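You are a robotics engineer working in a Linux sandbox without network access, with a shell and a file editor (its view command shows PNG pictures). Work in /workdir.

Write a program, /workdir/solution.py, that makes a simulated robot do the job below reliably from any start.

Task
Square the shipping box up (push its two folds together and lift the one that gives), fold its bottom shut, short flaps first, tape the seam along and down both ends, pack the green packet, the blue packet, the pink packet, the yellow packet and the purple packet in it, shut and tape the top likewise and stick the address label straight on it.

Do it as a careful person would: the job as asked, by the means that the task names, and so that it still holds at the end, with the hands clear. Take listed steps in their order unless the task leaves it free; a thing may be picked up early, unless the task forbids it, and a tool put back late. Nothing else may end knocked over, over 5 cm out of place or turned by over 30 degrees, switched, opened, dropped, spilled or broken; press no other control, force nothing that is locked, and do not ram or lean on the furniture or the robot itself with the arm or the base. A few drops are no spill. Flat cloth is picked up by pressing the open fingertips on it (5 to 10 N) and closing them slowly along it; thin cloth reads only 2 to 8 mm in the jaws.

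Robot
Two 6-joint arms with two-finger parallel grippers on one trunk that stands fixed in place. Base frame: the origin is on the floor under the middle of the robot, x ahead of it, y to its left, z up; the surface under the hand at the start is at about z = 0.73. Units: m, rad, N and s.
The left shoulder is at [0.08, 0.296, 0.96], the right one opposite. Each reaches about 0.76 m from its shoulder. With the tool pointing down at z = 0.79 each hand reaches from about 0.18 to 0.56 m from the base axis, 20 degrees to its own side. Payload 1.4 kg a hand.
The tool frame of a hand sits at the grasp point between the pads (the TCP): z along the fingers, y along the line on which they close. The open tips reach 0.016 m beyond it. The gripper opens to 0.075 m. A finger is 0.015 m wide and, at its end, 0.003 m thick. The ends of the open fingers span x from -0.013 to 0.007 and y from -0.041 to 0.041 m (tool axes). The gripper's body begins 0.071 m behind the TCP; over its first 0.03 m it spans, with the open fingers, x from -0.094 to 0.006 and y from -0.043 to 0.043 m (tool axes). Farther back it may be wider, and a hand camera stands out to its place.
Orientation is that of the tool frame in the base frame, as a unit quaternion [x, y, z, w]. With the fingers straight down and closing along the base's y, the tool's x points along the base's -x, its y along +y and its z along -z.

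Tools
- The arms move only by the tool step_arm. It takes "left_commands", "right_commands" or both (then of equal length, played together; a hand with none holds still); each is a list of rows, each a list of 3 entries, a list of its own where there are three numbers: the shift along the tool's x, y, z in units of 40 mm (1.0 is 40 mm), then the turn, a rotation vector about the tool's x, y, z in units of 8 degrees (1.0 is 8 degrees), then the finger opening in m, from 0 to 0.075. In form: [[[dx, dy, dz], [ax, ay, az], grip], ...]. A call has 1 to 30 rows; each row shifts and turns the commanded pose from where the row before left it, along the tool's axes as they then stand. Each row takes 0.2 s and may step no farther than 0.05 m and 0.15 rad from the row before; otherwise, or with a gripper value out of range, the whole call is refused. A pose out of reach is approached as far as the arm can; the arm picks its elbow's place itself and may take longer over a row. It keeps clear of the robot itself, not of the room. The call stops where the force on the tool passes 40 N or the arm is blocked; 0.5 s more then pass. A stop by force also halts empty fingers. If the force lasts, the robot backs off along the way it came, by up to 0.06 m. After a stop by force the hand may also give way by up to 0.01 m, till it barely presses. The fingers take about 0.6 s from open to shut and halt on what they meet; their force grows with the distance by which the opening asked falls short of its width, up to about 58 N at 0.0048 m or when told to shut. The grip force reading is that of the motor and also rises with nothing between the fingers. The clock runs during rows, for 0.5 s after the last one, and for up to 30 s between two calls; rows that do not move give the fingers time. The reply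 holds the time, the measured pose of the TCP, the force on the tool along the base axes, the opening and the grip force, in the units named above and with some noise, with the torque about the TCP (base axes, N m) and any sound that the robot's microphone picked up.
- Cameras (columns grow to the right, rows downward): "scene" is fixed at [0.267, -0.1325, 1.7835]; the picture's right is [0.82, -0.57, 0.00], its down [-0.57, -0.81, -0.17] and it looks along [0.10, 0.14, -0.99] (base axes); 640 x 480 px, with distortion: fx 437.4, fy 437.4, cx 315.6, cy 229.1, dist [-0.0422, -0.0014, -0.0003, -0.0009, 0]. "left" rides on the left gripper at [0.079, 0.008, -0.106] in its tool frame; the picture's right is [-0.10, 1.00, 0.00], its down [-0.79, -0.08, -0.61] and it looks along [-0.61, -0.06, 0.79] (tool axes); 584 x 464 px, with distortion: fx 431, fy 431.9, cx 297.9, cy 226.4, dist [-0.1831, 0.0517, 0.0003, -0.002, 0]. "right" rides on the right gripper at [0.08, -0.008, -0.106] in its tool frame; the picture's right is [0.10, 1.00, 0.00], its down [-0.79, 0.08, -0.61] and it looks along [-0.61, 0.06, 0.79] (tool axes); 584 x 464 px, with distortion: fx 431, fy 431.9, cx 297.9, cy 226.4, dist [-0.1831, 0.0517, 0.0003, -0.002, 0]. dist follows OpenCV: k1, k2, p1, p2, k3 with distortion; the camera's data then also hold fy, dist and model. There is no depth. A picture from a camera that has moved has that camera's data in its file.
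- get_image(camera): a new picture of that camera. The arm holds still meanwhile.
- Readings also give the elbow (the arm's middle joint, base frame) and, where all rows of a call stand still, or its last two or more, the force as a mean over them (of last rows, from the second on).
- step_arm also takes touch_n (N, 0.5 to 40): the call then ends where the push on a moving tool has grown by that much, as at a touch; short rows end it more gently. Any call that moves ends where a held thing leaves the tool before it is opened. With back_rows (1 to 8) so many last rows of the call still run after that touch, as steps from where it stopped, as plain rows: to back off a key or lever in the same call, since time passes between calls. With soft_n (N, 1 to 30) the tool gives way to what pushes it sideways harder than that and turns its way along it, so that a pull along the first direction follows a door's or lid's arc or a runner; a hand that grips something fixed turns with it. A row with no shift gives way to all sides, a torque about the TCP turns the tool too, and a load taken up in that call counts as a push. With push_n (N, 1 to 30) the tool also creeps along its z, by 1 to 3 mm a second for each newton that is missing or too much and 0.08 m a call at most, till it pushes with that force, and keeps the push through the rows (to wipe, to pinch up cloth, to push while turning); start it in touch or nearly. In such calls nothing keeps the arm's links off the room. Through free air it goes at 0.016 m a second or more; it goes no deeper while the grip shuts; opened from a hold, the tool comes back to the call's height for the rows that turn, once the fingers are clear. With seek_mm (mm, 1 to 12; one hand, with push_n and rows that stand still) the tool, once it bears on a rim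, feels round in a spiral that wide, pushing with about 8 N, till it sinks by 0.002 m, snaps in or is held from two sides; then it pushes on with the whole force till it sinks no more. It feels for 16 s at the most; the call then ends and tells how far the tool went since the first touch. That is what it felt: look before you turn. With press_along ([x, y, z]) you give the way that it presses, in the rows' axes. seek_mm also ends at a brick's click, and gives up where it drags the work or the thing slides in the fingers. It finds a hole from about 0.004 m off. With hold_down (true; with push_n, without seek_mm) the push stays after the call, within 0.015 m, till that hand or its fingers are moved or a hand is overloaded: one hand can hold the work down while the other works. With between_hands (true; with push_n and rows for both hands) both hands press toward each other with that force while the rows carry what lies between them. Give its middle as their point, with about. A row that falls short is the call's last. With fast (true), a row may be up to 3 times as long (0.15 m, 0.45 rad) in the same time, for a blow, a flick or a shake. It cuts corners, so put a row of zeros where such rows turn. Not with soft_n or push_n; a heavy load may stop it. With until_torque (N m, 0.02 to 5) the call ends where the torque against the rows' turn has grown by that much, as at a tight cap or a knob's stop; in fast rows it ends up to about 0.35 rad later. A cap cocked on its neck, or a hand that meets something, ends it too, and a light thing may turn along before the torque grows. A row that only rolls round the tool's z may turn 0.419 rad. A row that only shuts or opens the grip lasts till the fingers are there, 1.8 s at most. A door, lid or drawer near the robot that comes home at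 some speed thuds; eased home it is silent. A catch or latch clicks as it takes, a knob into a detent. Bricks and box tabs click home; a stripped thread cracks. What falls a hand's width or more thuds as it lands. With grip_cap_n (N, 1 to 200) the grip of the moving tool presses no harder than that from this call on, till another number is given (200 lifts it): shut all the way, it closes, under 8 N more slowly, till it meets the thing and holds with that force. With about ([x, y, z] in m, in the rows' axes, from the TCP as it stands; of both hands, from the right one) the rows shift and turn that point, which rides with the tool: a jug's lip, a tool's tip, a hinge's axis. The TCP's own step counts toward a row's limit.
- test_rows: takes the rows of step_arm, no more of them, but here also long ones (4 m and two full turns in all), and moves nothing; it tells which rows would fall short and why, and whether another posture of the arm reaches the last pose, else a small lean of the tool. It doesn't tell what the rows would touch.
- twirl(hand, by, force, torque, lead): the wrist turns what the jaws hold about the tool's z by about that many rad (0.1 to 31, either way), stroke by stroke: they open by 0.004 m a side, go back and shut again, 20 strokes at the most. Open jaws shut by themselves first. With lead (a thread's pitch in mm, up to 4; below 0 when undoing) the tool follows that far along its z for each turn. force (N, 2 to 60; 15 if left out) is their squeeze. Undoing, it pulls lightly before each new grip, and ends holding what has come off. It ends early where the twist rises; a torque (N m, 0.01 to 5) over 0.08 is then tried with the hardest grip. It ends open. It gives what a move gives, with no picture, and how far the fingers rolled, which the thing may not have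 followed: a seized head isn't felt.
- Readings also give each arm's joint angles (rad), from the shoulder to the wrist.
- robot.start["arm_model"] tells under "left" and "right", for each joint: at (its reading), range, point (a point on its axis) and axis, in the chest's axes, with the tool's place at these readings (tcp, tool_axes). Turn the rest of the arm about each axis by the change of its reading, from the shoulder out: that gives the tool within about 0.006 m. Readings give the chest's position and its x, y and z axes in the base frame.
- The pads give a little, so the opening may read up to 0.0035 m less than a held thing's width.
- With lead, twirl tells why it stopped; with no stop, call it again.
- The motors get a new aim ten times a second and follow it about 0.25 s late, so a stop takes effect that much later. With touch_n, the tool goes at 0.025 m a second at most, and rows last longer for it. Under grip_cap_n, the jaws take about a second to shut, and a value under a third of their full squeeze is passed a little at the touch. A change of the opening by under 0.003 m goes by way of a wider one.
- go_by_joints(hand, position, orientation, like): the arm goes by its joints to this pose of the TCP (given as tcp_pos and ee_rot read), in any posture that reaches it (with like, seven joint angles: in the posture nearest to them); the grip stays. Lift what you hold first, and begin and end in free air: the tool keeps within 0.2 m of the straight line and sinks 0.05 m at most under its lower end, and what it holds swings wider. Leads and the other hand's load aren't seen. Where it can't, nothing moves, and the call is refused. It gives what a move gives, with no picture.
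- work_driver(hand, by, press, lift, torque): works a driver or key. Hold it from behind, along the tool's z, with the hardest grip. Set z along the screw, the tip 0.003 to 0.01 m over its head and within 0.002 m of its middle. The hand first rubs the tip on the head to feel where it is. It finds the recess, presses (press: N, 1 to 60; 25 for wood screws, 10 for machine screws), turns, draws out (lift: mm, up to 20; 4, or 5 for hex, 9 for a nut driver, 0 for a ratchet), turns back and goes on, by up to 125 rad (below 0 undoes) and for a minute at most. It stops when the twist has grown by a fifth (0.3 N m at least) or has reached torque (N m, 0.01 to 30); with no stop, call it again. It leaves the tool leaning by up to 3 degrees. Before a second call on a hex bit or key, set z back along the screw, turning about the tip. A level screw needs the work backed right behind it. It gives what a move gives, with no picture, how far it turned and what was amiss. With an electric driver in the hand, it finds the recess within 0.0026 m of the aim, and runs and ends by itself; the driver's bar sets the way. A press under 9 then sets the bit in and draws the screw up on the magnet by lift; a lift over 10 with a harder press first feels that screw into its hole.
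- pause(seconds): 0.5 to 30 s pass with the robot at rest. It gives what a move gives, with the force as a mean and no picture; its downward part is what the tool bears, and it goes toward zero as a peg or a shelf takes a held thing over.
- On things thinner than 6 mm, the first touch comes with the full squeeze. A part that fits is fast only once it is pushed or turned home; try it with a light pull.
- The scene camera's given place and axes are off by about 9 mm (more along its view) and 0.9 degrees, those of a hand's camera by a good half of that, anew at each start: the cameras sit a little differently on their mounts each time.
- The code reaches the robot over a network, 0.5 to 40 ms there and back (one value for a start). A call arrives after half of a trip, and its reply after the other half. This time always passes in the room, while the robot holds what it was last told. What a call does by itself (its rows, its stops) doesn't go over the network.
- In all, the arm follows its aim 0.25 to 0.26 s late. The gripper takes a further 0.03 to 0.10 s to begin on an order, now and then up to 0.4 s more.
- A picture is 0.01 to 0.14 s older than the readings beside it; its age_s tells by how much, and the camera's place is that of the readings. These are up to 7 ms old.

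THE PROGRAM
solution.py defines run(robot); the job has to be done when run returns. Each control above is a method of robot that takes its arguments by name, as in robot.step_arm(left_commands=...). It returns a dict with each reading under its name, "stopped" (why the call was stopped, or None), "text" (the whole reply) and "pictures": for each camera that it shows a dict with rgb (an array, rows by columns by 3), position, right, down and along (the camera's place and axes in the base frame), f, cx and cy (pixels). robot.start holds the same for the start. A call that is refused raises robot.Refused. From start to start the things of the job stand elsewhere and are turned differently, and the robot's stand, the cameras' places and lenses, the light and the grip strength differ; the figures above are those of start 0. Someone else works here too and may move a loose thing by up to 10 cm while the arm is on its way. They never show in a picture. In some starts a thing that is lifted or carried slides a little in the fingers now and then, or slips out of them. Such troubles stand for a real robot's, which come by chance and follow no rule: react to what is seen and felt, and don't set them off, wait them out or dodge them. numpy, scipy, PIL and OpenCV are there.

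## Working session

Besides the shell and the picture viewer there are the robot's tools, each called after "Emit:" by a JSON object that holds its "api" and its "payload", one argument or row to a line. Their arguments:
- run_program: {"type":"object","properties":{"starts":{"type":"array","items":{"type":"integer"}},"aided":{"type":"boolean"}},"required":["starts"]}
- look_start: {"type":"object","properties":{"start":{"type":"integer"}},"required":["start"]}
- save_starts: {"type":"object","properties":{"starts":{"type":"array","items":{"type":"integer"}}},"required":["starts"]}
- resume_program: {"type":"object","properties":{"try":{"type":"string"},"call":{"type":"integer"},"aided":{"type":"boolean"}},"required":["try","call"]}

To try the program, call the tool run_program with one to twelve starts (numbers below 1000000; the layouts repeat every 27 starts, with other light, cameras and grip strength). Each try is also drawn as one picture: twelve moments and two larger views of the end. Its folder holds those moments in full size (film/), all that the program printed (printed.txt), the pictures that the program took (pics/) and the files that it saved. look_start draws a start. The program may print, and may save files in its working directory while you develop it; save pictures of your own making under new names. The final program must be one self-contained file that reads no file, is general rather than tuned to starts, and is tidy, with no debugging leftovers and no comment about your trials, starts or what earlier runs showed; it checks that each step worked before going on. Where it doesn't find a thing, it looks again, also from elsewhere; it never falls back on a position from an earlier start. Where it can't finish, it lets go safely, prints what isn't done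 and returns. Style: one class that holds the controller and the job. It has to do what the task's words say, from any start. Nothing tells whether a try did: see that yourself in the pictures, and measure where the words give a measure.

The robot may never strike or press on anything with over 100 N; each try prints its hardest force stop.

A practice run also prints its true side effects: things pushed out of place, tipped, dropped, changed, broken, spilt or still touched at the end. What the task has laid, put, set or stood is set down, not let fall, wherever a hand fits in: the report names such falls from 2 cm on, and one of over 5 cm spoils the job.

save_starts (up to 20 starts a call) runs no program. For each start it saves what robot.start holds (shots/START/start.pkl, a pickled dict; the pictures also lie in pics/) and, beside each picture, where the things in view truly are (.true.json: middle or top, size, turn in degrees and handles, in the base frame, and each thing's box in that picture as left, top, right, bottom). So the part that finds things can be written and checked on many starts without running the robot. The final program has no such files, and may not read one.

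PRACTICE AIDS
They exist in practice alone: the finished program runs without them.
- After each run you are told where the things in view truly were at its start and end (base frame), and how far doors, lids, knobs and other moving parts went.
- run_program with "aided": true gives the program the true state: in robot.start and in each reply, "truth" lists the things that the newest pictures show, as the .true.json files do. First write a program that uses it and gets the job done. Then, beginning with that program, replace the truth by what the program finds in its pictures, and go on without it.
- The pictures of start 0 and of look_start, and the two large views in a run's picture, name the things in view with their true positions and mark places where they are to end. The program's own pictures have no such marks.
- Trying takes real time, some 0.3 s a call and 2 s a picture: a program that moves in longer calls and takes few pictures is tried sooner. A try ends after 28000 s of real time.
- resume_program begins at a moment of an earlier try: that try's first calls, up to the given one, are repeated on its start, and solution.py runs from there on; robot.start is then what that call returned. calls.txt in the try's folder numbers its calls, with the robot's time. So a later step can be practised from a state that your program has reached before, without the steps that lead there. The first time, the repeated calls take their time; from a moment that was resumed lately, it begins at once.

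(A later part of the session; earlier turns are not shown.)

```bash
cd /workdir && cat src/42_find.py src/65_tape.py
```

```text
    # ---------------------------------------------------------------- finding the things

    def get_bearings(self):
        """Calibrate the arms and the cameras, and find the box, the table's edge and the things on it."""
        self.fixed, self.box, self.things = list(FIXED), None, {}
        views, points = self.calibrate()
        self.grey = {name: self.table_grey([view for view in views if view["name"] == name]) for name in self.lens}
        rot, shift = self.level(views)
        self.shift_frame(rot, shift, views)
        self.fixed.append(self.find_leaflet(points @ rot.T + shift))
        for name in ("label", "gun", *PACKETS):
            anywhere = np.array([PLAN_X.mean(), PLAN_Y.mean(), HEIGHTS[name]]), UPRIGHT
            found = self.locate(name, views[:1], anywhere, 1.0)
            found = self.locate(name, views, found.pose, 0.01, 1) if found.sure else self.locate(name, views, anywhere, 1.0)
            self.check(found.sure, "the %s isn't in sight" % NAMES[name])
            self.things[name] = found.pose
        self.gun_home, self.edge = self.things["gun"], self.find_table_edge(views[0])
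        self.rim = min(centre[1] for centre, _ in self.things.values()) - 0.02
        self.fixed.append((np.array([self.edge - 0.23, 0.77, 0.5]), UPRIGHT, np.array([0.2, 0.3, 0.47])))  # furniture beside the robot

    def level(self, views):
        """Find the flat box, and tilt the frame till the box lies level on the table. Returns the turn and the shift."""
        score, _, guess = self.search("box", views[0], lambda *values: self.panels(self.lying_box(*values)),
                                      (PLAN_X.mean(), PLAN_Y.mean(), 0), range(-45, 46, 10), 0.4, self.fixed)
        box = self.lying_box(*guess)
        values, share = self.fit("box", views, lambda *values: self.panels(box._replace(
            centre=box.centre + values[:3], rot=turn(values[3:]) @ box.rot)), np.zeros(6), [0.02] * 3 + [0.05] * 3, self.fixed)
        self.check(score > 0.5 and share > 0.5, "the flat box isn't in sight")
        rot = turn(values[3:] * [-1, -1, 0])
        self.box = self.lying_box(*guess[:2] + values[:2], guess[2] + np.degrees(values[5]))
        return rot, self.box.centre - rot @ (box.centre + values[:3])

    def find_leaflet(self, points):
        """The leaflet that leans behind the work, as a wide wall through the features on it."""
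        points, best = points[(points[:, 0] > self.box.centre[0] + 0.15) & (points[:, 2] > TABLE + 0.04) & (points[:, 1] > -0.12)], []
        for _ in range(300 * (len(points) > 8)):
            a, b, c = points[self.random.choice(len(points), 3, replace=False)]
            normal = unit(cross(b - a, c - a) + 1e-9)
            on = points[np.abs((points - a) @ normal) < 0.004]
            if abs(normal[0]) > 0.6 and len(on) > len(best):
                best = on
        self.check(len(best) >= 8, "the leaflet isn't in sight")
        normal = np.linalg.svd(best - best.mean(0))[2][2]
        rot = axes(Z - normal * normal[2], Y - normal * normal[1])
        foot = best.mean(0) - rot[:, 2] * (best[:, 2].mean() - TABLE) / rot[2, 2]
        return foot + rot @ [0.003, 0, 0.17], rot, np.array([0.003, 0.33, 0.17])

    def find_table_edge(self, view):
        """How far ahead the table begins: the farthest long line with something darker on its near side."""
        known = self.in_sight(view, self.solids(), TABLE) * (self.cover(view, self.panels(self.box), TABLE) == 0)
        bright, columns = self.plan(view, self.colours(view)[..., 2], TABLE), np.flatnonzero(np.abs(PLAN_Y - 0.2) < 0.38)
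        steps = np.where(np.minimum(known[3:], known[:-3]) > 0, np.minimum(bright[3:] - bright[:-3], 0.3), 0.0)
        lines = [(steps[np.round(row + slope * (columns - columns.mean())).astype(int), columns].mean(), PLAN_X[row + 2])
                 for row in range(15, int((self.box.centre[0] - PLAN_X[0]) / CELL)) for slope in np.linspace(-0.07, 0.07, 15)]
        return max([x for strength, x in lines if strength > max(0.06, 0.9 * max(lines)[0])], default=0.2)

    def locate(self, name, views, expected, reach, searched=None):
        """Search some of the views within reach of an expected pose, or state of the box, and fit the outline in all."""
        hiders, most = self.solids(but=[name]), {"box": 30, "gun": 180}.get(name, 90) * (reach > 0.02)
        spread = [0.01, 0.01, 8, 8][:4 if name == "box" and len(views) > 1 and not expected.flaps.any() and expected.skew > 20 else 3]

        def pose(x, y, yaw, skewed=0.0):
            centre, rot = np.array([x, y, expected[0][2]]), about(Z, yaw) @ expected[1]
            return self.set_on_table(Box(centre, rot, expected.skew + skewed, expected.flaps)) if name == "box" else (centre, rot)

        def shape(*values):
            return self.panels(pose(*values)) if name == "box" else placed(OUTLINES[name], *pose(*values))

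        score, seen, place = max((self.search(name, view, shape, (*expected[0][:2], 0), range(-most, most + 1, 12), reach, hiders)
                                  for view in views[:searched]), key=lambda found: found[0] + 0.3 * found[1])
        values, share = self.fit(name, views, shape, [*place, 0][:len(spread)], spread, hiders)
        merit = score / max(seen, 0.25) + 2 * share
        sure = seen > 0.25 and score > 0.05 * seen and (share > 0.5 and merit > 1.35 or share > 0.42 and merit > 1.7)
        return Sighting(sure, merit, seen, pose(*values))

    def pose_of(self, name):
        return self.box if name == "box" else self.things[name]

    def landings(self, name):
        """The ways in which a thing may lie on the table at its last place: a packet also on its side or its end."""
        centre, rot = self.things[name]
        if name not in PACKETS:
            return [(np.r_[centre[:2], HEIGHTS[name]], rot)]
        return [(np.r_[centre[:2], TABLE + np.abs(lying[2]) @ PACKETS[name] / 2], lying) for lying in (UPRIGHT, about(X, 90), about(Y, 90))]

    def follow(self, name, views, tolerance):
        """Look for a thing where it is expected, then all round. Notes its pose if that is off by more than a tolerance.

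        Returns the share of it that is in sight, and whether it has moved or gone.
        """
        states = [self.box, *self.maybe] if name == "box" else [self.things[name]]
        found = Sighting(False, -np.inf, 0.0, None)
        for guesses, reach in ((states, 0.0), (states, 0.01), (states, 0.15) if name == "box" else (self.landings(name), 0.5)):
            found = max([found] + [self.locate(name, views, guess, reach) for guess in guesses], key=lambda found: found[:2])
            if reach or found.merit > 2:
                if found.sure or found.seen < 0.5 and name not in self.lost:
                    break
                self.lost.add(name)
        if not found.sure or name != "box" and found.seen < 0.45 and np.linalg.norm(found.pose[0] - states[0][0]) > 0.025:
            return 0.0, name in self.lost
        self.lost.discard(name)
        turned = np.linalg.norm(turn_of(found.pose[1] @ states[0][1].T))
        off = np.linalg.norm(found.pose[0] - states[0][0]) + turned * (0.1 if name in ("box", "gun") else 0.03)
        if off > (0.012 if found.seen < 0.6 and (tolerance or name != "box") else tolerance):
            if name == "box":
                self.box = found.pose
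            else:
                self.things[name] = found.pose
        return found.seen, bool(off > 0.025)

    def survey(self, name, views, tolerance):
        """Follow a thing in some views and the others in the first. Returns its share in sight, and which have moved."""
        seen, moved = self.follow(name, views, tolerance)
        others = [other for other in ("box", *self.things) if other != name and other not in self.holding.values()]
        return seen, [name] * moved + [other for other in others if self.follow(other, views[:1], 0.007)[1] and other not in self.lost]

    def take_stock(self, name="box", closely=False):
        """Bring the poses up to date. Till the wanted thing is well in sight, the arms make way and then look for themselves."""
        for count, hand in enumerate((None, None) * (not closely) + self.free_hands() * 3, 2 * closely):
            if count == 1:
                self.park()
            around = self.pose_of(name)[0] + self.random.normal(0, 0.012 * count, 3) * [1, 1, 0]
            views = [self.look("scene")] + (self.peek(hand, around) if hand else [])
            if self.survey(name, views, 0.0)[0] > (0.3 if count else 0.8 if self.maybe else 0.6):
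                self.maybe = []
                return
        raise Setback("the %s isn't in sight" % NAMES[name])

    def confirm(self, name, hand):
        """See that things are where they were; a small one is also looked at from the hand that goes for it."""
        views = [self.look(camera) for camera in (["scene"] if name == "box" else ["scene", hand])]
        moved = self.survey(name, views, 0.004 if name == "box" else 0.0)[1] if self.alarms < 3 else []
        self.alarms = self.alarms + 1 if moved else 0
        self.check(not moved, "not where it was: " + ", ".join(moved))

    def peek(self, hand, point, nearest=0.22):
        """A picture of a point from a hand, if it finds a place from which the point shows above its fingers."""
        self.park(OTHER[hand])
        scene, (eye, lens), other = self.blocks(), self.mount[hand], self.body(OTHER[hand], self.goal[OTHER[hand]])
        ahead = heading(point - ARM_ROOT * [1, SIDE[hand], 1])

        def judge(floor, yaw, pitch, roll, distance):
            sight = about(Z, yaw) @ about(Y, 90 + pitch) @ about(Z, roll)
            place, tool = point - sight[:, 2] * distance, sight @ about(X, -13) @ lens.T
            hidden = self.first_hit(place, (point + 0.1 * (place - point))[None], scene)[0] < 1
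            score, route, path = self.rate(hand, [Way(place - tool @ eye, tool, self.grip[hand])], [scene], [other], floor)
            return score - hidden, route, path

        choice = self.best_of(judge, [ahead - 45, 35, -180, nearest], [ahead + 45, 85, 180, nearest + 0.15], enough=1.4)
        if choice.score < 0.7:
            return []
        self.travel(hand, choice.path[0])
        return [self.look(hand)]

    def park(self, *hands):
        """Move some hands, or both, out of the way, unless they are holding the flaps."""
        for hand in sorted(set(hands or HANDS) & set(self.free_hands()), key=lambda hand: -self.pose(hand)[0][2]):
            self.travel(hand, PARK)

    # ---------------------------------------------------------------- taping

    def roller_way(self, along, height, tilt, normal=0.0, force=0.0):
        """The gun, nose down and tilted, with its roller on a point of the box; the surface's normal is turned from upright."""
        middle, frame = self.seam()
        outward = frame @ about(Y, normal) @ Z
        rot = frame @ about(Z, self.veer * np.clip(along / END, 0, 1)) @ about(Y, -tilt) @ np.column_stack([-Z, -X, Y])
        return self.gun_way(middle + frame @ [along, 0, height] + outward * ROLLER_RADIUS, rot, ROLLER, -outward * force)

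    def tape_route(self):
        """The gun's poses from the near wall over the top to the far wall, the cut and the way back."""
        tail = TAILS[self.upper_end()]
        return [self.roller_way(*place) for place in (
            (-END - 0.014, 0.05, 0, -90), (-END - 0.014, -tail, 0, -90), (-END, -tail, 0, -90, WALL_PRESS), (-END, 0.014, 0, -90),
            *((along, 0, tilt, 0, TOP_PRESS) for along, tilt in ((0.03 - END, 0), (-0.06, 0), (0, -10), (0.06, -25), (0.085, LAST_TILT))),
            (END + 0.018, 0.01, LAST_TILT), (END, -tail, LAST_TILT, 90, WALL_PRESS),
            (END + 0.02, -tail, CUT_TILT, 90), (END + 0.02, 0.015, CUT_TILT, 90))]

    def tape_room(self):
        """How much room the gun and its arm would have to tape the box where it stands."""
        with self.supposing(self.with_flaps([*SHORT, *LONG], 90), True):
            route = self.tape_route()
            return self.rate("left", route, [self.blocks()] * len(route))[0]

    def plan_beside(self, part, make, low, high, scenes, **search):
        """The right hand's best route to a hold beside a part of the gun's track; it has to seem free to the robot as well."""
        with self.supposing(self.box, True):
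            track = self.tape_route()[part]
            sweep = np.vstack([self.body("left", self.inverse("left", *way[:2]), 0.022) for way in track])
            aimed = np.vstack([self.as_aimed("left", way, 0.022) for way in track])

        def judge(floor, *values):
            score, route, path = self.rate("right", make(*values), scenes, [None] * (len(scenes) - 1) + [sweep], floor)
            if score > floor:
                holding = self.as_aimed("right", self.bear_down("right", route[-1], HOLD_PRESS), route[-1].opening)
                score = min(score, 1.3 * self.room(holding, scenes[-1], aimed)[1])
            return score, route, path

        return self.best_of(judge, low, high, **search)

    def plan_hold(self):
        """A way for the right hand to hold the box down while the gun passes."""
        middle, frame = self.seam()

        def route(along, *angles):
            return [self.astride(middle + frame @ [along, -0.062, height], *angles) for height in (0.025, 0.002)]

        return self.plan_beside(slice(5, None), route, [-0.04, 40, 30], [0.03, 110, 70],
                                [self.blocks(self.with_flaps([*SHORT, *LONG], 90))] * 2, first=[-0.03, 85, 35])

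    def roller(self):
        """Where the roller's axle is, along the seam, across it and above it."""
        (middle, frame), (centre, rot) = self.seam(), self.gun_pose()
        return (centre + rot @ ROLLER - middle) @ frame

    def roll_tape(self, speed, *places):
        """Roll through places on the box. Returns what was heard: tape rips off the roll, and a strip ends with a snap."""
        self.sounds = []
        self.move(speed, left=[self.roller_way(*place) for place in places])
        return self.sounds

    def cut_tape(self, tail):
        """Tilt the blade into the tape till it snaps; the jolt may stop the arm. Returns what was heard."""
        heard = []
        for tilt in (CUT_TILT, CUT_TILT + 5, CUT_TILT + 10):
            with suppress(Setback):
                self.roll_tape(0.04, (END, -tail, tilt, 90, 2.0))
            heard += self.sounds
            if "snap" in heard:
                return heard
        raise Setback("the tape isn't cut")

    def start_tape(self, tail):
        """Roll the tape up the near wall and round its edge. Returns what was heard on the wall and on the top."""
        self.move(0.08, left=[self.tape_route()[0], self.roller_way(-END - 0.014, 0.025 - tail, 0, -90)])
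        near = self.roll_tape(0.03, (-END - 0.014, -tail, 0, -90), (-END, -tail, 0, -90), *[(-END, -tail, 0, -90, WALL_PRESS)] * 4,
                              (-END, -0.017, 0, -90, WALL_PRESS))
        wall = self.roller()[0] + ROLLER_RADIUS
        top = self.roll_tape(0.05, (wall, -0.017, 0, -90), (wall - 0.002, 0.014, 0, -90), (wall + 0.014, 0.002, 0))
        return near, top + self.roll_tape(0.04, (wall + 0.014, 0, 0), (wall + 0.014, 0, 0, 0, TOP_PRESS))

    def tape_seam(self):
        """Roll the tape up the near wall, along the seam and down the far wall, and cut it. The right hand holds the box.

        Under pressure the roller would jump at the box's edges and leave gaps, so it is lifted round them.
        """
        self.travel("left", self.posture("left", *self.tape_route()[0][:2]), speed=0.15)
        self.sight_gun(0.0)
        self.check(self.find_veer() > 0.15, "the gun has slid in the jaws")
        tail, hold = TAILS[self.upper_end()], self.plan_hold()
        try:
            near, top = self.start_tape(tail)
        except Halted:  # the robot finds the gun too near the hand that holds the flaps
            self.hold_down = None
            raise
        self.check(self.roller()[2] > -0.005, "the roller didn't get onto the box")
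        with suppress(Halted):  # the robot may stop the gun short of its other arm
            self.roll_tape(0.05, (-0.06, 0, 0, 0, TOP_PRESS))
        top += self.sounds
        self.check("rip" in top, "the tape doesn't take")
        self.springy, self.hold_down = False, None
        self.resync()
        self.sight_gun(0.007)
        top += self.roll_tape(0.05, (max(self.roller()[0], -0.06) if self.push["left"].any() else self.roller()[0], 0, 0, 0, TOP_PRESS))
        level = self.roller()[2] - ROLLER_RADIUS
        place, tool = self.target("right")
        self.move(0.12, right=[Way(place, tool), Way(place + Z * 0.02, tool), hold.route[0], self.bear_down("right", hold.route[1], HOLD_PRESS)])
        top += self.roll_tape(0.05, (0, 0, -10, 0, TOP_PRESS), (0.06, 0, -25, 0, TOP_PRESS), (0.085, 0, LAST_TILT, 0, TOP_PRESS))
        last = END - 0.012 - (self.roller()[0] - 0.085)
        top += self.roll_tape(0.03, (last, 0, LAST_TILT, 0, TOP_PRESS))
        far = self.roll_tape(0.05, (last, level, LAST_TILT), (END + 0.018, level, LAST_TILT), (END + 0.004, level - 0.014, LAST_TILT, 90))
        far += self.roll_tape(0.04, (END, level - 0.014, LAST_TILT, 90), (END, level - 0.014, LAST_TILT, 90, WALL_PRESS))
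        self.check(self.roller()[2] < level + 0.005, "the roller didn't get over the far edge")
        far += self.roll_tape(0.03, (END, -tail, LAST_TILT, 90, WALL_PRESS))
        cut = self.cut_tape(tail)
        self.move(0.08, left=self.tape_route()[-2:])
        self.move(0.12, right=hold.route[::-1])
        self.check("rip" in near and "rip" in far + cut and top.count("rip") >= 6 and "snap" not in top + far, "the tape has a gap")
        self.check(self.sight_gun(0.007) < 0.02, "the tape has run off the seam")

    def ready_gun(self):
        self.stow_gun(self.box.centre[1] + 0.32)
        self.check(self.ready_grasp().score > 0.2, "the gun doesn't lie ready")

    def find_veer(self):
        """Let the gun veer as far as its reach needs. Returns the room that it then has."""
        rooms = {}
        for self.veer in (0, 3, 6, 9):
            rooms[self.veer] = min(self.tape_room(), 0.8)
        self.veer = max(rooms, key=rooms.get)
        return rooms[self.veer]

    def aim_tape(self):
        """See where the box has got to under the hand that holds it, and that the gun can follow its seam."""
        views = self.peek("left", self.seam()[0] + Z * 0.005, 0.3)
        self.check(self.follow("box", views + [self.look("scene")], 0.0)[0] > 0.25, "the box isn't in sight")
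        if self.find_veer() < 0.3:
            self.hold_down = None
            raise Setback("the seam is out of the gun's reach")

    def seal(self):
        """Shut the long flaps of the upper end over the short ones and tape them."""
        if not self.hold_down:
            self.veer = 0
            self.fold_short()
            choices = self.bring_box([0.3, 0.03, 15], [0.47, 0.22, 50], ((0.37, 0.06, 29), (0.425, 0.08, 32))[self.upper_end()],
                                     lambda: min(self.tape_room(), self.label_room() if self.upper_end() else np.inf),
                                     lambda: dict(self.plan_long(), hold=self.plan_hold()))
            self.ready_gun()
            self.fold_long({hand: choices[hand] for hand in ("right", "left")})
        self.aim_tape()
        self.ready_gun()
        self.take_gun(self.ready_grasp())
        self.tape_seam()
```

```bash
cd /workdir && cat src/60_gun.py src/55_flaps.py
```

```text
    # ---------------------------------------------------------------- the tape gun

    @staticmethod
    def gun_grasp(lean, backward):
        """The TCP and the tool's axes in the gun's frame."""
        return touch(HANDLE, leaning(lean, 0, 180 * backward))[:2]

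    def hold_gun(self, place, tool):
        """Note that the left hand holds the gun, with its TCP and its axes so in the gun's frame."""
        ring = np.array([(np.cos(a), np.sin(a), 0) for a in np.arange(0, 6.28, 0.524)])
        outline = np.vstack([ROLL + ring * ROLL_RADIUS, [(0.1, -0.05, 0), (0.127, -0.026, 0), (-0.02, -0.035, 0)]])
        points = np.vstack([outline + Z * GUN_HEIGHT, outline - Z * GUN_HEIGHT])
        want = np.minimum(BERTH, 0.06 * np.linalg.norm((points - ROLLER)[:, :2], axis=1))
        balls = np.vstack([np.c_[points, 0 * want, want], [(*ROLLER + Z * z, ROLLER_RADIUS, 0) for z in (-0.018, 0.018)],
                           [(u, -0.0175, 0, 0.016, 0.01) for u in (-0.14, -0.11, -0.08)]])
        balls[:, :3] = (balls[:, :3] - place) @ tool
        self.gun_hold, self.holding["left"], self.cargo["left"] = (place, tool), "gun", balls
        self.load["left"] = (GUN_MASS, (GUN_BALANCE - place) @ tool)

    def gun_way(self, place, rot, point=np.zeros(3), push=np.zeros(3)):
        """The waypoint that brings a point of the held gun to a place, pushing there."""
        arm = rot @ (point - self.gun_hold[0])
        return Way(place - arm, rot @ self.gun_hold[1], 0.0, np.r_[push, cross(arm, push)])

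    def gun_pose(self):
        place, tool = self.pose("left")
        rot = tool @ self.gun_hold[1].T
        return place - rot @ self.gun_hold[0], rot

    def sight_gun(self, tolerance):
        """See from the rim of its roll and the foot of its handle how the gun has slid in the jaws.

        Returns how far that has shifted the roller, and notes it if it is more than a tolerance.
        """
        view, (centre, rot), (place, tool) = self.look("left"), self.gun_pose(), self.gun_hold
        red, blue, _ = np.moveaxis(self.colours(view) - self.grey["left"], -1, 0) / 0.6
        outward = spun(2, np.radians(np.linspace(160, 235, 16)))[:, :, 0]
        edges = (np.clip(-blue, 0, 1), RIM + outward * RIM_RADIUS, outward), (np.clip(red + blue, 0, 1), FOOT, X)
        slip, spread = np.zeros(4), np.array([0.1, 0.006, 0.0007, 0.003])
        for share in (1, 0.4, 0.15, 0.05):
            slips = slip + self.random.normal(0, share, (4000, 4)) * spread

            def seen(image, points):
                slid = place + slips[:, None, 1:] + (points - place) @ spun(1, -slips[:, 0])
                return self.sample(image, self.project(view, centre + slid @ rot.T)).mean(1)

            contrast = np.mean([[seen(image, points - out * step) - seen(image, points + out * step) for image, points, out in edges]
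                                for step in (0.0003, 0.0008, 0.0016)], 0)
            best = np.argmax(contrast.sum(0) - 0.02 * ((slips / spread) ** 2).sum(1))
            slip = slips[best]
        pivot = spun(1, slip[0])
        shift = np.linalg.norm((pivot - UPRIGHT) @ (ROLLER - place) + slip[1:]) * (contrast[0, best] > 0.3)
        if shift > tolerance:
            self.hold_gun(place - slip[1:] @ pivot, pivot.T @ tool)
        return shift

    def plan_grasps(self, *grasps, floor=-np.inf):
        """The route through grasps of the gun, each from above; they are given as its pose, a lean and whether it is backward."""
        route = [Way(centre + rot @ place + Z * height, rot @ tool, 0.05)
                 for (centre, rot), *grasp in grasps for place, tool in [self.gun_grasp(*grasp)] for height in (0.07, 0.0)]
        return self.rate("left", route, [self.blocks(but=["gun"])] * len(route), None, floor)

    def take_gun(self, choice):
        """Grasp the gun by its handle and lift it."""
        self.approach("gun", left=choice)
        centre, rot = self.things["gun"]
        self.move(0.08, left=choice.route[1])
        self.fingers(5, left=0.0)
        self.check(0.015 < self.state["left_finger_gap"] < 0.028, "the fingers have missed the gun's handle")
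        place, tool = self.pose("left")
        place, tool = rot.T @ (place - centre), rot.T @ tool
        self.hold_gun(np.array([place[0], HANDLE[1], place[2]]), axes(tool[:, 2] * [1, 0, 1], Y * tool[1, 1]))
        self.move(0.05, left=self.gun_way(centre + Z * 0.06, rot))

    def lay_gun(self, centre, rot):
        self.travel("left", self.posture("left", *self.gun_way(centre + Z * 0.07, rot)[:2]), speed=0.15)
        self.move(0.06, left=self.gun_way(centre + Z * 0.016, rot))
        self.move(0.02, left=self.gun_way(centre - Z * 0.002, rot))
        centre, rot = self.gun_pose()
        self.things["gun"] = np.r_[centre[:2], HEIGHTS["gun"]], about(Z, heading(rot[:, 0]))
        self.let_go("left")
        self.fingers(2, left=0.0)
        self.fingers(4, left=0.05)
        place, tool = self.target("left")
        self.move(0.08, left=Way(place + Z * 0.07, tool))

    def gun_reach(self, pose):
        """How well the hand can grasp the gun if it lies so."""
        return max(self.plan_grasps((pose, lean, backward))[0] for backward, leans in LEANS.items() for lean in np.linspace(*leans, 4))

    def ready_grasp(self):
        return Choice(*self.plan_grasps((self.things["gun"], BACKWARD_LEAN, True)), None)

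    def stow_gun(self, left_of):
        """See that the gun lies to the left of a line and, if that can be, so that the hand can take it backward for taping."""
        def outline(pose):
            return self.edge_points(placed(SOLIDS["gun"], *pose), 0.025)[0]

        def pose(x, y, yaw):
            centre, rot = np.array([x, 0.0, HEIGHTS["gun"]]), about(Z, yaw)
            return centre + Y * (left_of + y - outline((centre, rot))[:, 1].min()), rot

        def judge(ready, backward, floor, lean, *values):
            there = pose(*values)
            room = min(self.clearance(placed(SOLIDS["gun"], *there), ["gun"]), (outline(there)[:, 0].min() - self.edge) / BERTH)
            score, route, path = self.plan_grasps((self.things["gun"], lean, backward), (there, lean, backward),
                                                  *[(there, BACKWARD_LEAN, True)] * ready, floor=np.inf if room < floor else floor)
            return min(score, room), route, path

        if "gun" in self.lost:
            self.take_stock("gun")
        if self.gun_reach(self.things["gun"]) < 0.4:
            self.drag("gun", self.gun_reach)
        clear = outline(self.things["gun"])[:, 1].min() > left_of - 0.025
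        if clear and self.ready_grasp().score > 0.5:
            return
        for ready, backward in ((True, False), (True, True), (False, False), (False, True))[:2 if clear else 4]:
            least, most = LEANS[backward]
            choice = self.best_of(partial(judge, ready, backward), [least, 0.33, 0, -100], [most, 0.58, 0.08, 30], [20, 0.48, 0, -30], 400)
            if choice.score > 0.35:
                self.take_gun(choice)
                self.lay_gun(*pose(*choice.values[1:]))
                return
        self.check(clear, "there is no place for the gun")

    def return_gun(self):
        """Put the gun back where it lay."""
        def judge(backward, floor, lean):
            return self.plan_grasps((self.things["gun"], lean, backward), (self.gun_home, lean, backward), floor=floor)

        for _ in range(4):
            self.take_stock("gun")
            (centre, rot), (home, home_rot) = self.things["gun"], self.gun_home
            if np.linalg.norm(centre - home) < 0.02 and np.linalg.norm(turn_of(rot @ home_rot.T)) < 0.2:
                return
            choice = max((self.best_of(partial(judge, backward), [least], [most], [20], 30) for backward, (least, most) in LEANS.items()),
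                         key=lambda choice: choice.score)
            if choice.score > 0.2:
                self.take_gun(choice)
                self.lay_gun(*self.gun_home)
            else:
                self.stow_gun(self.box.centre[1] + 0.25)
        raise Setback("the gun doesn't get back to its place")

    # ---------------------------------------------------------------- flaps

    def fold_tracks(self, pair, onward):
        """States of the box as two facing flaps fold together, and for each hand the point of its flap and the push on it.

        The pushes cancel. They trail the flaps' turn, so that the flap that stands more upright bears the greater moment.
        """
        angles = np.maximum((0, 0, 14, 30, 48, *onward), self.flap_angle(pair))
        states, reach = [self.with_flaps(pair, angle) for angle in angles], REACH[pair[0]]
        tracks = {hand: [] for hand in HANDS}
        for k, (state, angle) in enumerate(zip(states, angles)):
            for hand in HANDS:
                centre, rot, half = self.upper_flap(state, self.side_for(hand, pair))
                push = rot @ [0, np.interp(angle, [0, 30, 60, 100], [0.1, 0.5, 0.5, 0.0]), -1] * np.interp(angle, *CREASE) * (k > 1)
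                tracks[hand].append((centre + rot @ [0, reach - FLAP / 2, 0.003 if k else 0.025], push * 2 * half[0] / reach))
        return states, tracks

    def bend(self, hand, pair):
        """How far a flap is folded, by the place of the fingertips on it."""
        centre, rot, _ = self.upper_flap(self.with_flaps(pair, 0), self.side_for(hand, pair))
        _, up, outward = (self.tips(hand) - centre) @ rot + Y * FLAP / 2
        return np.degrees(np.arctan2(-outward, up))

    def plan_fold(self, hand, pair, states, track, others):
        """A route on which the shut fingertips follow a track on their flap."""
        outward = self.panels(self.box)[self.side_for(hand, pair)][1][:, 2]
        along = cross(Z, outward)
        angles = np.array([state.flaps[self.upper_end(), pair[0]] for state in states])

        def route(spin, twist, *leans):
            inward, sideways = np.interp(angles, [0, 92, 145], leans[:3]), np.interp(angles, [0, 92, 145], leans[3:])
            return [touch(point, about(outward, sideways[k]) @ about(along, inward[k]) @ axes(-Z, along)
                          @ about(Z, spin + twist * angles[k] / angles[-1]), 0.0, push) for k, (point, push) in enumerate(track)]

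        scenes, plans = [self.blocks(state) for state in states], []
        for spin in (165, 90, 150, 0, -90):
            plans.append(self.choose(hand, route, [spin - 45, -40, 40, 10, -15, -45, -45, -30], [spin + 45, 40, 70, 60, 40, 45, 45, 30],
                                     scenes, others, first=[spin, 0, 52, 40, 18, 0, 0, 0], tries=250))
            if plans[-1].score > 0.9 - 0.05 * len(plans):
                break
        return max(plans, key=lambda plan: plan.score)

    def plan_short(self):
        """Routes for both hands; the first keeps to its own side of the box."""
        states, tracks = self.fold_tracks(SHORT, (72, 92, (92 + OVERFOLD) / 2, OVERFOLD))
        middle, frame = self.seam()
        fence = np.array([(*middle + frame @ [0.016, b, h], 0, 0) for b in np.arange(-0.08, 0.09, 0.02) for h in np.arange(0, 0.2, 0.02)])
        right = self.plan_fold("right", SHORT, states, tracks["right"], [fence] * len(states))
        return dict(right=right, left=self.plan_fold("left", SHORT, states, tracks["left"], [self.body("right", q, 0.0) for q in right.path]))

    def plan_spread(self):
        """Routes on which both hands reach in between the long flaps and bend them outward."""
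        angle, plans, others = self.flap_angle(LONG), {}, None
        states = [self.with_flaps(LONG, value) for value in (angle, angle, angle, -8, -18 - 0.7 * max(angle, 3))]
        scenes = [self.blocks(state) for state in states[:2]] + [self.blocks(self.with_flaps(LONG, state.flaps[self.upper_end(), 2] - 12))
                                                                 for state in states[2:]]
        for hand in HANDS[::-1]:
            flaps = [self.upper_flap(state, self.side_for(hand, LONG)) for state in states]
            outward = self.panels(self.box)[self.side_for(hand, LONG)][1][:, 2]
            along = cross(Z, outward)

            def route(spin, lean, aside):
                tool = about(outward, aside * np.sign(along @ [1, 1, 0]) * SIDE[hand]) @ about(along, -lean) @ axes(-Z, outward) @ about(Z, spin)
                return [touch(centre + rot @ [0, reach - FLAP / 2, -gap], tool, 0.0, rot[:, 2] * force) for (centre, rot, _), reach, gap, force in
                        zip(flaps, (0.11, 0.068, 0.068, 0.068, 0.068), (0.02, 0.02, 0.003, 0.003, 0.003), (0, 0, 0, 4, 7))]

            plans[hand] = max((self.choose(hand, route, [spin - 40, -10, 10], [spin + 40, 30, 55], scenes, others, tries=200)
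                               for spin in (0, 180)), key=lambda plan: plan.score)
            others = [self.body(hand, q, 0.0) for q in plans[hand].path]
        return plans

    def spread_long(self, choices):
        """Bend the long flaps outward till they stay clear of the short ones, which would jam between them."""
        self.approach("box", **choices)
        routes = {hand: choice.route for hand, choice in choices.items()}
        self.box, self.maybe = self.with_flaps(LONG, -3), [self.with_flaps(LONG, -8), self.with_flaps(LONG, 3), self.box]
        self.move(0.05, 12, **{hand: route[1:] for hand, route in routes.items()})
        self.move(0.06, **{hand: [Way(*way[:2]) for way in route[3::-1]] for hand, route in routes.items()})
        self.brushed = False
        self.take_stock()

    def fold_short(self):
        """Fold both short flaps and hold them far down inside till they stay."""
        self.take_stock()
        if self.flap_angle(SHORT) >= 90 or self.flap_angle(LONG) > 35:
            return
        prepare = partial(self.bring_box, [0.32, 0.04, 68], [0.41, 0.22, 100], (0.36, 0.11, 82), lambda: 1.0)
        if self.brushed:
            self.spread_long(prepare(self.plan_spread))
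        choices = prepare(self.plan_short)
        self.approach("box", **choices)
        routes, hold = {hand: choice.route for hand, choice in choices.items()}, 15 if self.flap_angle(SHORT) else 10
        self.brushed = True
        self.move(0.07, **{hand: route[1:4] for hand, route in routes.items()})
        if min(self.bend(hand, SHORT) for hand in HANDS) < 16:
            self.move(0.07, **{hand: route[1::-1] for hand, route in routes.items()})
            raise Setback("the short flaps jam")
        self.move(0.07, **{hand: route[4:] for hand, route in routes.items()})
        bends = [self.bend(hand, SHORT) for hand in HANDS]
        bent = OVERFOLD - 16 < min(bends) and max(bends) < OVERFOLD + 9
        if bent:
            self.state = self.robot.pause(seconds=hold)
            self.box, self.brushed = self.with_flaps(SHORT, 90)._replace(skew=90), False
        else:
            self.maybe = [self.with_flaps(SHORT, angle) for angle in (15, 30, 50, 70)]
        self.move(0.1, **{hand: [way._replace(push=np.zeros(3)) for way in route[-2:3:-1] + route[:1] * (hold > 10)]
                          for hand, route in routes.items()})
        self.check(bent, "the short flaps don't go down")
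        self.take_stock()

    def astride(self, point, slant, pitch, push=np.zeros(3), opening=0.0, tilt=0.0):
        """The right hand with its right fingertip on a point and the other, raised by a tilt, toward the far side of the seam."""
        tool = self.seam()[1] @ about(Z, slant) @ about(X, tilt) @ about(Y, 90 + pitch)
        return touch(point + tool[:, 1] * opening / 2, tool, opening, np.r_[push, cross(tool @ [0, -opening / 2, 0.015], push)])

    def plan_long(self):
        """Routes for both hands; the right one ends with its fingers spread on both flaps, clear of the tape's start.

        Fingertips stick on card, so the hand tilts to lift the one that travels as the fingers spread.
        """
        states, tracks = self.fold_tracks(LONG, (68, 90, 90, 90, 90))
        along = self.seam()[1][:, 0]
        shares = [state.flaps[self.upper_end(), LONG[0]] / 90 for state in states]
        openings, tilts = [0.0] * (len(states) - 2) + [SPREAD] * 2, [0] * (len(states) - 3) + [10, 10, 0]

        def route(shift, slant, pitch, first_slant, first_pitch):
            return [self.astride(point + along * shift, np.interp(share, [0, 1], [first_slant, slant]),
                                 np.interp(share, [0, 1], [first_pitch, pitch]), push * (1 + 0.015 * tilt), opening, tilt)
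                    for (point, push), share, opening, tilt in zip(tracks["right"], shares, openings, tilts)]

        right = self.plan_beside(slice(6), route, [0.0, 42, 42, 55, 10], [0.09, 54, 75, 90, 25], [self.blocks(state) for state in states],
                                 first=[0.05, 50, 62, 65, 18], tries=400, cost=np.array([1, 0.003, 0.008, 0, 0]))
        left = self.plan_fold("left", LONG, states, [(point + along * right.values[0], push) for point, push in tracks["left"]],
                              [self.body("right", q, opening) for q, opening in zip(right.path, openings)])
        return dict(right=right, left=left)

    def even_levers(self, choices):
        """Give both hands the same lever on the long flaps, or one flap folds alone. Fingertips bear with one of their corners."""
        states, levers = self.fold_tracks(LONG, (68, 90, 90, 90, 90))[0], {}
        flaps = {hand: [self.upper_flap(state, self.side_for(hand, LONG))[1] for state in states] for hand in HANDS}
        for hand in HANDS:
            _, up, outward = np.array([way.rot[:, 0] @ rot for way, rot in zip(choices[hand].route[2:5], flaps[hand][2:5])]).T
            levers[hand] = REACH[LONG[0]] - np.mean((0.003 + 0.01 * np.tanh(6 * outward)) * up)
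        lever = min(levers["right"], 0.076)
        return [[way._replace(place=way.place + rot[:, 1] * (lever - levers[hand]) * (hand == "left" or k < 6),
                              push=way.push * (REACH[LONG[0]] / lever if k < 6 else 1))
                 for k, (way, rot) in enumerate(zip(choices[hand].route, flaps[hand]))] for hand in HANDS]

    def fold_long(self, choices):
        """Fold both long flaps and leave the right hand holding them. They catch on short flaps that have sprung back."""
        self.approach("box", **choices)
        left, right = self.even_levers(choices)
        self.move(0.05, left=left[1:5], right=right[1:5])
        bends = [self.bend(hand, LONG) for hand in HANDS]
        if min(bends) < 25 or self.flap_angle(LONG) < 40 and min(np.linalg.norm(self.effort(hand)) for hand in HANDS) < 3:
            self.box = self.with_flaps(LONG, max(self.flap_angle(LONG), 0.6 * (max(bends) - 12)))
            self.box, self.brushed = self.with_flaps(SHORT, 80), True
            self.move(0.08, **{hand: choice.route[1::-1] if min(bends) < 25 else Way(self.pose(hand)[0] + Z * 0.06, self.pose(hand)[1])
                               for hand, choice in choices.items()})
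            raise Setback("the long flaps catch on the short ones")
        self.box, self.springy = self.with_flaps([*SHORT, *LONG], 90), self.flap_angle(LONG) < 90
        self.move(0.06, left=left[5:7], right=right[5:7])
        self.check(min(self.bend(hand, LONG) for hand in HANDS) > 75, "the long flaps don't shut")
        hold = self.bear_down("right", right[-1], HOLD_PRESS)
        self.move(0.06, right=[Way(*(a + (b - a) * share for a, b in zip(*right[7:9]))) for share in np.minimum(np.arange(8) / 5, 1)] + [hold])
        self.hold_down = hold
        self.back_off("left")
```

```bash
cd /workdir && cat dev/dry.py dev/ed.py; cat /tmp/q5.py; cat dev/e42.py; cat src/50_turn.py
```

```text
#!/usr/bin/env python3
"""dry.py [-v] layouts... : the whole job with an ideal fake robot and no perception; worlds from dev/worlds/N.pkl"""
import sys,os,pickle,glob,time
os.environ['OMP_NUM_THREADS']=os.environ['OPENBLAS_NUM_THREADS']='1'
import numpy as np
exec(compile(''.join(open(f).read() for f in sorted(glob.glob('/workdir/src/*.py')))+open('/workdir/dev/harness.py').read(),'sol','exec'))
DRY=True; SEE='see=1' in sys.argv
class Fake:
    class Refused(Exception): pass
    def __init__(s,start): s.start=start; s.t=0
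    def reply(s):
        d=DEV[0]; r=dict(s.start,text='',stopped=None,clock=s.t,heard='rip, rip, rip'+', snap'*any(f.name=='cut_tape' for f in traceback.extract_stack()))
        for h in HANDS: r[h+'_joint angles']=list(np.insert(d.goal[h],2,0)); r[h+'_finger_gap']=max(d.grip[h],0.02*(d.holding[h] not in(None,'label')))
        return r
    def step_arm(s,**k):
        s.t+=0.5+0.2*max(len(k.get(h+'_commands',[])) for h in HANDS); return s.reply()
    def pause(s,seconds): s.t+=seconds; return s.reply()
    def get_image(s,camera):
        d=DEV[0]; v=dict(zip(('place','rot'),d.camera_pose(camera)),name=camera); img=np.full((480,640,3) if camera=='scene' else (464,584,3),150,np.uint8)
        items=[('box',b) for b in d.panels(d.box)]+[(n,b) for n,(c,R) in d.packed.items() for b in placed(SOLIDS[n],d.box.centre+d.box.rot@c,d.box.rot@R)]
        items+=[(n,b) for n,p in d.things.items() if n not in d.holding.values() and n not in GONE for b in placed(OUTLINES[n],*(MOVED.get(n) or p))]
        faces=[]
        for n,(c,R,h) in items:
            col=np.array([240,240,240.]) if n=='label' else 130*np.exp(1.5*np.array([HUES[n][0],0,HUES[n][1]]))
            for ax in range(3):
                for sg in(1,-1):
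                    P=c+(CORNERS[CORNERS[:,ax]==sg]*h)@R.T
                    if sg*R[:,ax]@(v['place']-P[0])>0: faces.append((P[:,2].max()+(n=='label')*0.002,P,col*(0.8+0.2*abs(R[2,ax]))))
        for _,P,col in sorted(faces,key=lambda f:f[0]):
            px=d.project(v,P)
            if (px!=-99).all(): cv2.fillConvexPoly(img,cv2.convexHull((px*8).astype(np.int32)),np.clip(col,0,255).tolist(),cv2.LINE_AA,3)
        return dict(pictures={camera:dict(rgb=img)},text='')
MOVED={}; GONE=set()
class Seeing(Dev):
    def mark(s,n): Dev.mark(s,'%d_%s'%(s.layout,n))
    def check(s,c,t):
        if not c and not any(w in t for w in('missed','roller','feeder')): raise Setback(t)
    def effort(s,*a): return 7*Z
class Dry(Dev):
    def effort(s,*a): return 7*Z
    def take_stock(s,name='box',closely=False): s.maybe=[]; s.park()
    def confirm(s,*a): pass
    def look(s,*a): pass
    def sight_gun(s,t): return 0
    def follow(s,*a): return 1,False
    def locate(s,*a): return Sighting(False,0,1,None)
    def mark(s,n): Dev.mark(s,'%d_%s'%(s.layout,n))
    def check(s,c,t):
        if not c and not any(w in t for w in('missed','roller')): raise Setback(t)
def dry(i,first=1,seed=0):
    os.makedirs('/tmp/dry',exist_ok=True); os.chdir('/tmp/dry')
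    start=pickle.load(open('/workdir/shots/0/start.pkl','rb')); f=Fake(start); d=(Seeing if SEE else Dry)(f); d.out=open('log%d.txt'%i,'w')
    W=pickle.load(open(f'/workdir/dev/worlds/{i}.pkl' if first==1 else f'ck_{i}_{first:02d}.pkl','rb'))
    d.__dict__.update({k:unplain(v) for k,v in W.items() if k in d.__dict__ and k not in d.SKIP}); d.fixed=list(FIXED)+d.fixed[2:] if first==1 else d.fixed; d.layout=i; d.resumed=first; d.done=0; d.K=None; d.summary=[]; d.random=np.random.default_rng(seed)
    d.rim=min(c[1] for c,_ in d.things.values())-0.02
    d.grey={n:np.float32([0,0,np.log(155)]) for n in d.lens}
    d.state=f.reply(); t=time.process_time()
    try: d.work()
    except KeyboardInterrupt: pass
    except Exception: print(traceback.format_exc())
    d.mark('end')
    bad=[l.strip() for l in open('log%d.txt'%i) if 'SETBACK' in l]
    print('%2d'%i,'step',d.done,'%.0fs cpu %.0f'%(f.t,time.process_time()-t),'low:',' '.join('%s=%.2f'%x for x in d.summary if x[1]<0.6),*bad,flush=True)
if __name__=='__main__':
    A=[a for a in sys.argv[1:] if '=' not in a]; O=dict(a.split('=') for a in sys.argv[1:] if '=' in a)
    STOP=int(O.get('stop',99)); TRIES=1
    import builtins; _p=builtins.print
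    def print(*a,**k):
        if not(a and isinstance(a[0],str) and a[0].startswith('The box is')): _p(*a,**k)
    for i in (map(int,A) if A else range(int(O.get('half',0)),27,2 if 'half' in O else 1)): dry(i,int(O.get('first',1)),int(O.get('seed',0)))
import glob
def sub(f,a,b,n=1):
    f=glob.glob('/workdir/src/%s*'%f)[0]; s=open(f).read(); assert s.count(a)>=1,(f,a); assert n is None or s.count(a)==n,(f,a,s.count(a)); open(f,'w').write(s.replace(a,b))
def cut(f,a,z,b):
    "replace from a up to (not including) z"
    f=glob.glob('/workdir/src/%s*'%f)[0]; s=open(f).read(); i=s.index(a); k=s.index(z,i+1) if z else len(s); open(f,'w').write(s[:i]+b+s[k:])
exec(open('/workdir/dev/recs.py').read())
def worst(d,hand,q,opening,blocks,names=None):
    B=d.body(hand,q,opening); B=B[B[:,4]>0]; out=[]
    G=np.array([(d.gaps(B[:,:3],tuple(p[i:i+1] for p in blocks))-B[:,3])/B[:,4] for i in range(len(blocks[0]))]); i,k=np.unravel_index(G.argmin(),G.shape)
    return 'share %.2f block at %s ball %d/%d at %s r%.3f slack %.2f'%(G.min(),blocks[0][i].round(2),k,len(B),B[k,:3].round(3),B[k,3],d.slack(hand,q)/0.12)
if __name__=='__main__':
  for r,n in ((156,82),(156,96),(158,82)):
    R='/workdir/runs/063_start%d'%r; d=at(R,n); print(r,n,'box',d.box.centre,heading(d.box.rot[:,0])-90,'offs',np.degrees(d.offset['left']).round(1),np.degrees(d.offset['right']).round(1))
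    for h,c in d.plan_square(d.box).items():
        if c.score<0.6:
            for q in c.path: print(h,worst(d,h,q,0.0,d.blocks(but=['box'])),q.round(2))

_heard=Dev.heard
def heard(s,name,kw,r):
    _heard(s,name,kw,r)
    if r.get('clock',0)>1650 and not DRY: raise KeyboardInterrupt
Dev.heard=heard

    # ---------------------------------------------------------------- turning the box

    def rolled(self, pair, x, y, bearing):
        """States of the box as it is lifted, rolled a quarter turn away and set down, with its axis on a new bearing."""
        box, axis = self.box, self.box.rot[:, int(pair == LONG)]
        axis = axis * np.sign(axis[1])
        return [self.set_on_table(box._replace(centre=box.centre + ([x, y, 0] - box.centre) * share,
                                               rot=about(Z, (bearing - heading(axis)) * share) @ about(axis, 90 * share) @ box.rot), lift)
                for share, lift in zip(ROLLING, LIFTS)]

    def plan_roll(self, pair, states):
        """Routes that hold the box between two walls as in a lathe: open fingertips drive it and shut ones are a pivot.

        Till flaps keep the box square, the driving fingertips have to lie across the creases.
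        """
        scenes, raised = [self.blocks(state) for state in states], 0.015 * (pair == LONG and abs(self.box.rot[2, 2]) < 0.5)
        grips = {hand: [(centre + rot @ [0, raised, CARD / 2 + 0.025 * (k in (0, len(states) - 1))], rot)
                        for k, (centre, rot, _) in enumerate(self.panels(state)[self.side_for(hand, pair)] for state in states)]
                 for hand in HANDS}

        def drive(hand, spin, *leans):
            return [touch(point, rot @ about(Z, spin) @ about(Y, 180 + np.interp(share, [0, 1], leans)), OPEN)
                    for (point, rot), share in zip(grips[hand], ROLLING)]

        def pivot(hand, spin, across, down):
            return [touch(point, about(Z, heading(-rot[:, 2]) + across) @ about(Y, 90 + down) @ about(Z, spin), 0.0)
                    for point, rot in grips[hand]]

        plans = []
        for driver in HANDS:
            resting = self.choose(OTHER[driver], partial(pivot, OTHER[driver]), [-110, -35, 0], [110, 35, 40], scenes, tries=200)
            for spin, play in ((90, 30), (-90, 30)) if pair == SHORT else ((0, 60), (-110, 60), (110, 60)):
                plans.append({OTHER[driver]: resting, driver: self.choose(
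                    driver, partial(drive, driver), [spin - play, -42, -42], [spin + play, 42, 42], scenes, tries=150)})
                if plans[-1][driver].score >= min(resting.score, 0.9):
                    break
            if min(choice.score for choice in plans[-1].values()) > 0.9:
                break
        return max(plans, key=lambda plan: min(choice.score for choice in plan.values()))

    def roll_box(self, pair, first):
        """Roll the box a quarter turn, to a place near a first choice."""
        _, values, choices = self.find_spot(lambda *values: self.box_room(self.rolled(pair, *values)),
                                            lambda *values: self.plan_roll(pair, self.rolled(pair, *values)),
                                            [0.31, 0.08, first[2] - 15], [0.45, 0.26, first[2] + 15], first)
        self.carry_box(choices, self.rolled(pair, *values)[-1])

    def carry_box(self, choices, result):
        """Squeeze the box between both hands and take it along their routes."""
        self.approach("box", **choices)
        self.box, self.maybe = result, [self.box]
        routes = {hand: choice.route for hand, choice in choices.items()}
        pressed = {hand: [way._replace(push=unit(far.place + far.rot[:, 2] * 0.015 - way.place - way.rot[:, 2] * 0.015) * SQUEEZE)
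                          for way, far in zip(routes[hand], routes[OTHER[hand]])] for hand in HANDS}
        self.move(0.04, **{hand: [routes[hand][1], pressed[hand][1]] for hand in HANDS})
        self.move(0.08, **{hand: route[2:-1] for hand, route in pressed.items()})
        self.move(0.05, **{hand: route[-2:] for hand, route in routes.items()})
        self.take_stock()

    def stand_on_top(self):
        """Turn the squared box till its bottom is up."""
        self.square()
        if self.box.rot[2, 2] > -0.5:
            self.roll_box(SHORT, (0.38, 0.15, 90))
        self.check(self.box.rot[2, 2] < -0.5, "the box hasn't turned")

    def turn_over(self):
        """Turn the box onto an end wall and on till it stands on its bottom."""
        self.take_stock()
        if self.box.rot[2, 2] < -0.5:
            self.roll_box(LONG, (0.39, 0.16, 107))
        if abs(self.box.rot[2, 2]) < 0.5:
            self.roll_box(LONG, (0.38, 0.11, 115))
        self.check(self.box.rot[2, 2] > 0.5, "the box hasn't turned")

    def plan_steer(self, states):
        """The best route for either hand that pinches an upright long flap and slides the box."""
        states = [states[0], *states, states[-1]]
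        scenes, plans = [self.blocks(state) for state in states], []

        def route(index, spin, along, lean):
            return [touch(centre + rot @ [along, FLAP / 2 - depth, 0], axes(-rot[:, 1], rot[:, 2] * spin) @ about(Y, lean), 0.04)
                    for (centre, rot, _), depth in zip((self.upper_flap(state, index) for state in states), [-0.025] + [0.02] * 5 + [-0.025])]

        for hand in HANDS:
            for index in LONG:
                plans += [(hand, self.choose(hand, partial(route, index, spin), [-0.08, -60], [0.08, 60], scenes, tries=40)) for spin in (1, -1)]
        return dict([max(plans, key=lambda plan: plan[1].score)])

    def steer(self, x, y, swing):
        """Slide the box to a place, swinging it round: by an upright long flap, or else between both hands."""
        if self.flap_angle(LONG) > 20:
            states = self.slid(x, y, swing, ROLLING)
            return self.carry_box(self.plan_roll(LONG, states), states[-1])
        states = self.slid(x, y, swing)
        (hand, choice), = self.plan_steer(states).items()
        if choice.score < 0.5:
            states = self.slid(*states[2].centre[:2], swing / 2)
            (hand, choice), = self.plan_steer(states).items()
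        self.approach("box", **{hand: choice})
        self.box, self.maybe = states[-1], states[:-1:2]
        self.move(0.07, **{hand: choice.route[1]})
        self.fingers(4, **{hand: 0.0})
        self.move(0.1, wait=1, **{hand: [way._replace(opening=0.0) for way in choice.route[2:-1]]})
        self.fingers(3, **{hand: 0.04})
        self.move(0.1, **{hand: choice.route[-1]})
        self.take_stock()

    def bring_box(self, low, high, first, fit, plan):
        """Steer the box to a place and a heading of its seam where it has room and is fit for the work, unless it is so already.

        fit() rates the box's place quickly and plan() finds routes for it. Returns those for the place it ends in.
        """
        def states(x, y, bearing):
            return self.slid(x, y, bearing - heading(self.seam()[1][:, 0]))

        def there(rate, *values):
            with self.supposing(states(*values)[-1]):
                return rate()

        def room(x, y, bearing):
            return min(self.box_room(states(x, y, bearing)), there(fit, x, y, bearing),
                       *(there(fit, x + off, y, bearing + askew) + 0.35 for off in (-0.007, 0.007) for askew in (-2, 2)))

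        wanted = 0.6
        for _ in range(4):
            if fit() > wanted:
                choices = plan()
                if min(choice.score for choice in choices.values()) > wanted:
                    return choices
            score, first, _ = self.find_spot(room, partial(there, plan), low, high, first)
            wanted = min(wanted, score - 0.25)
            self.check(score > 0, "there is no room to work on the box")
            self.steer(*first[:2], first[2] - heading(self.seam()[1][:, 0]))
        raise Setback("the box doesn't get to its place")
```

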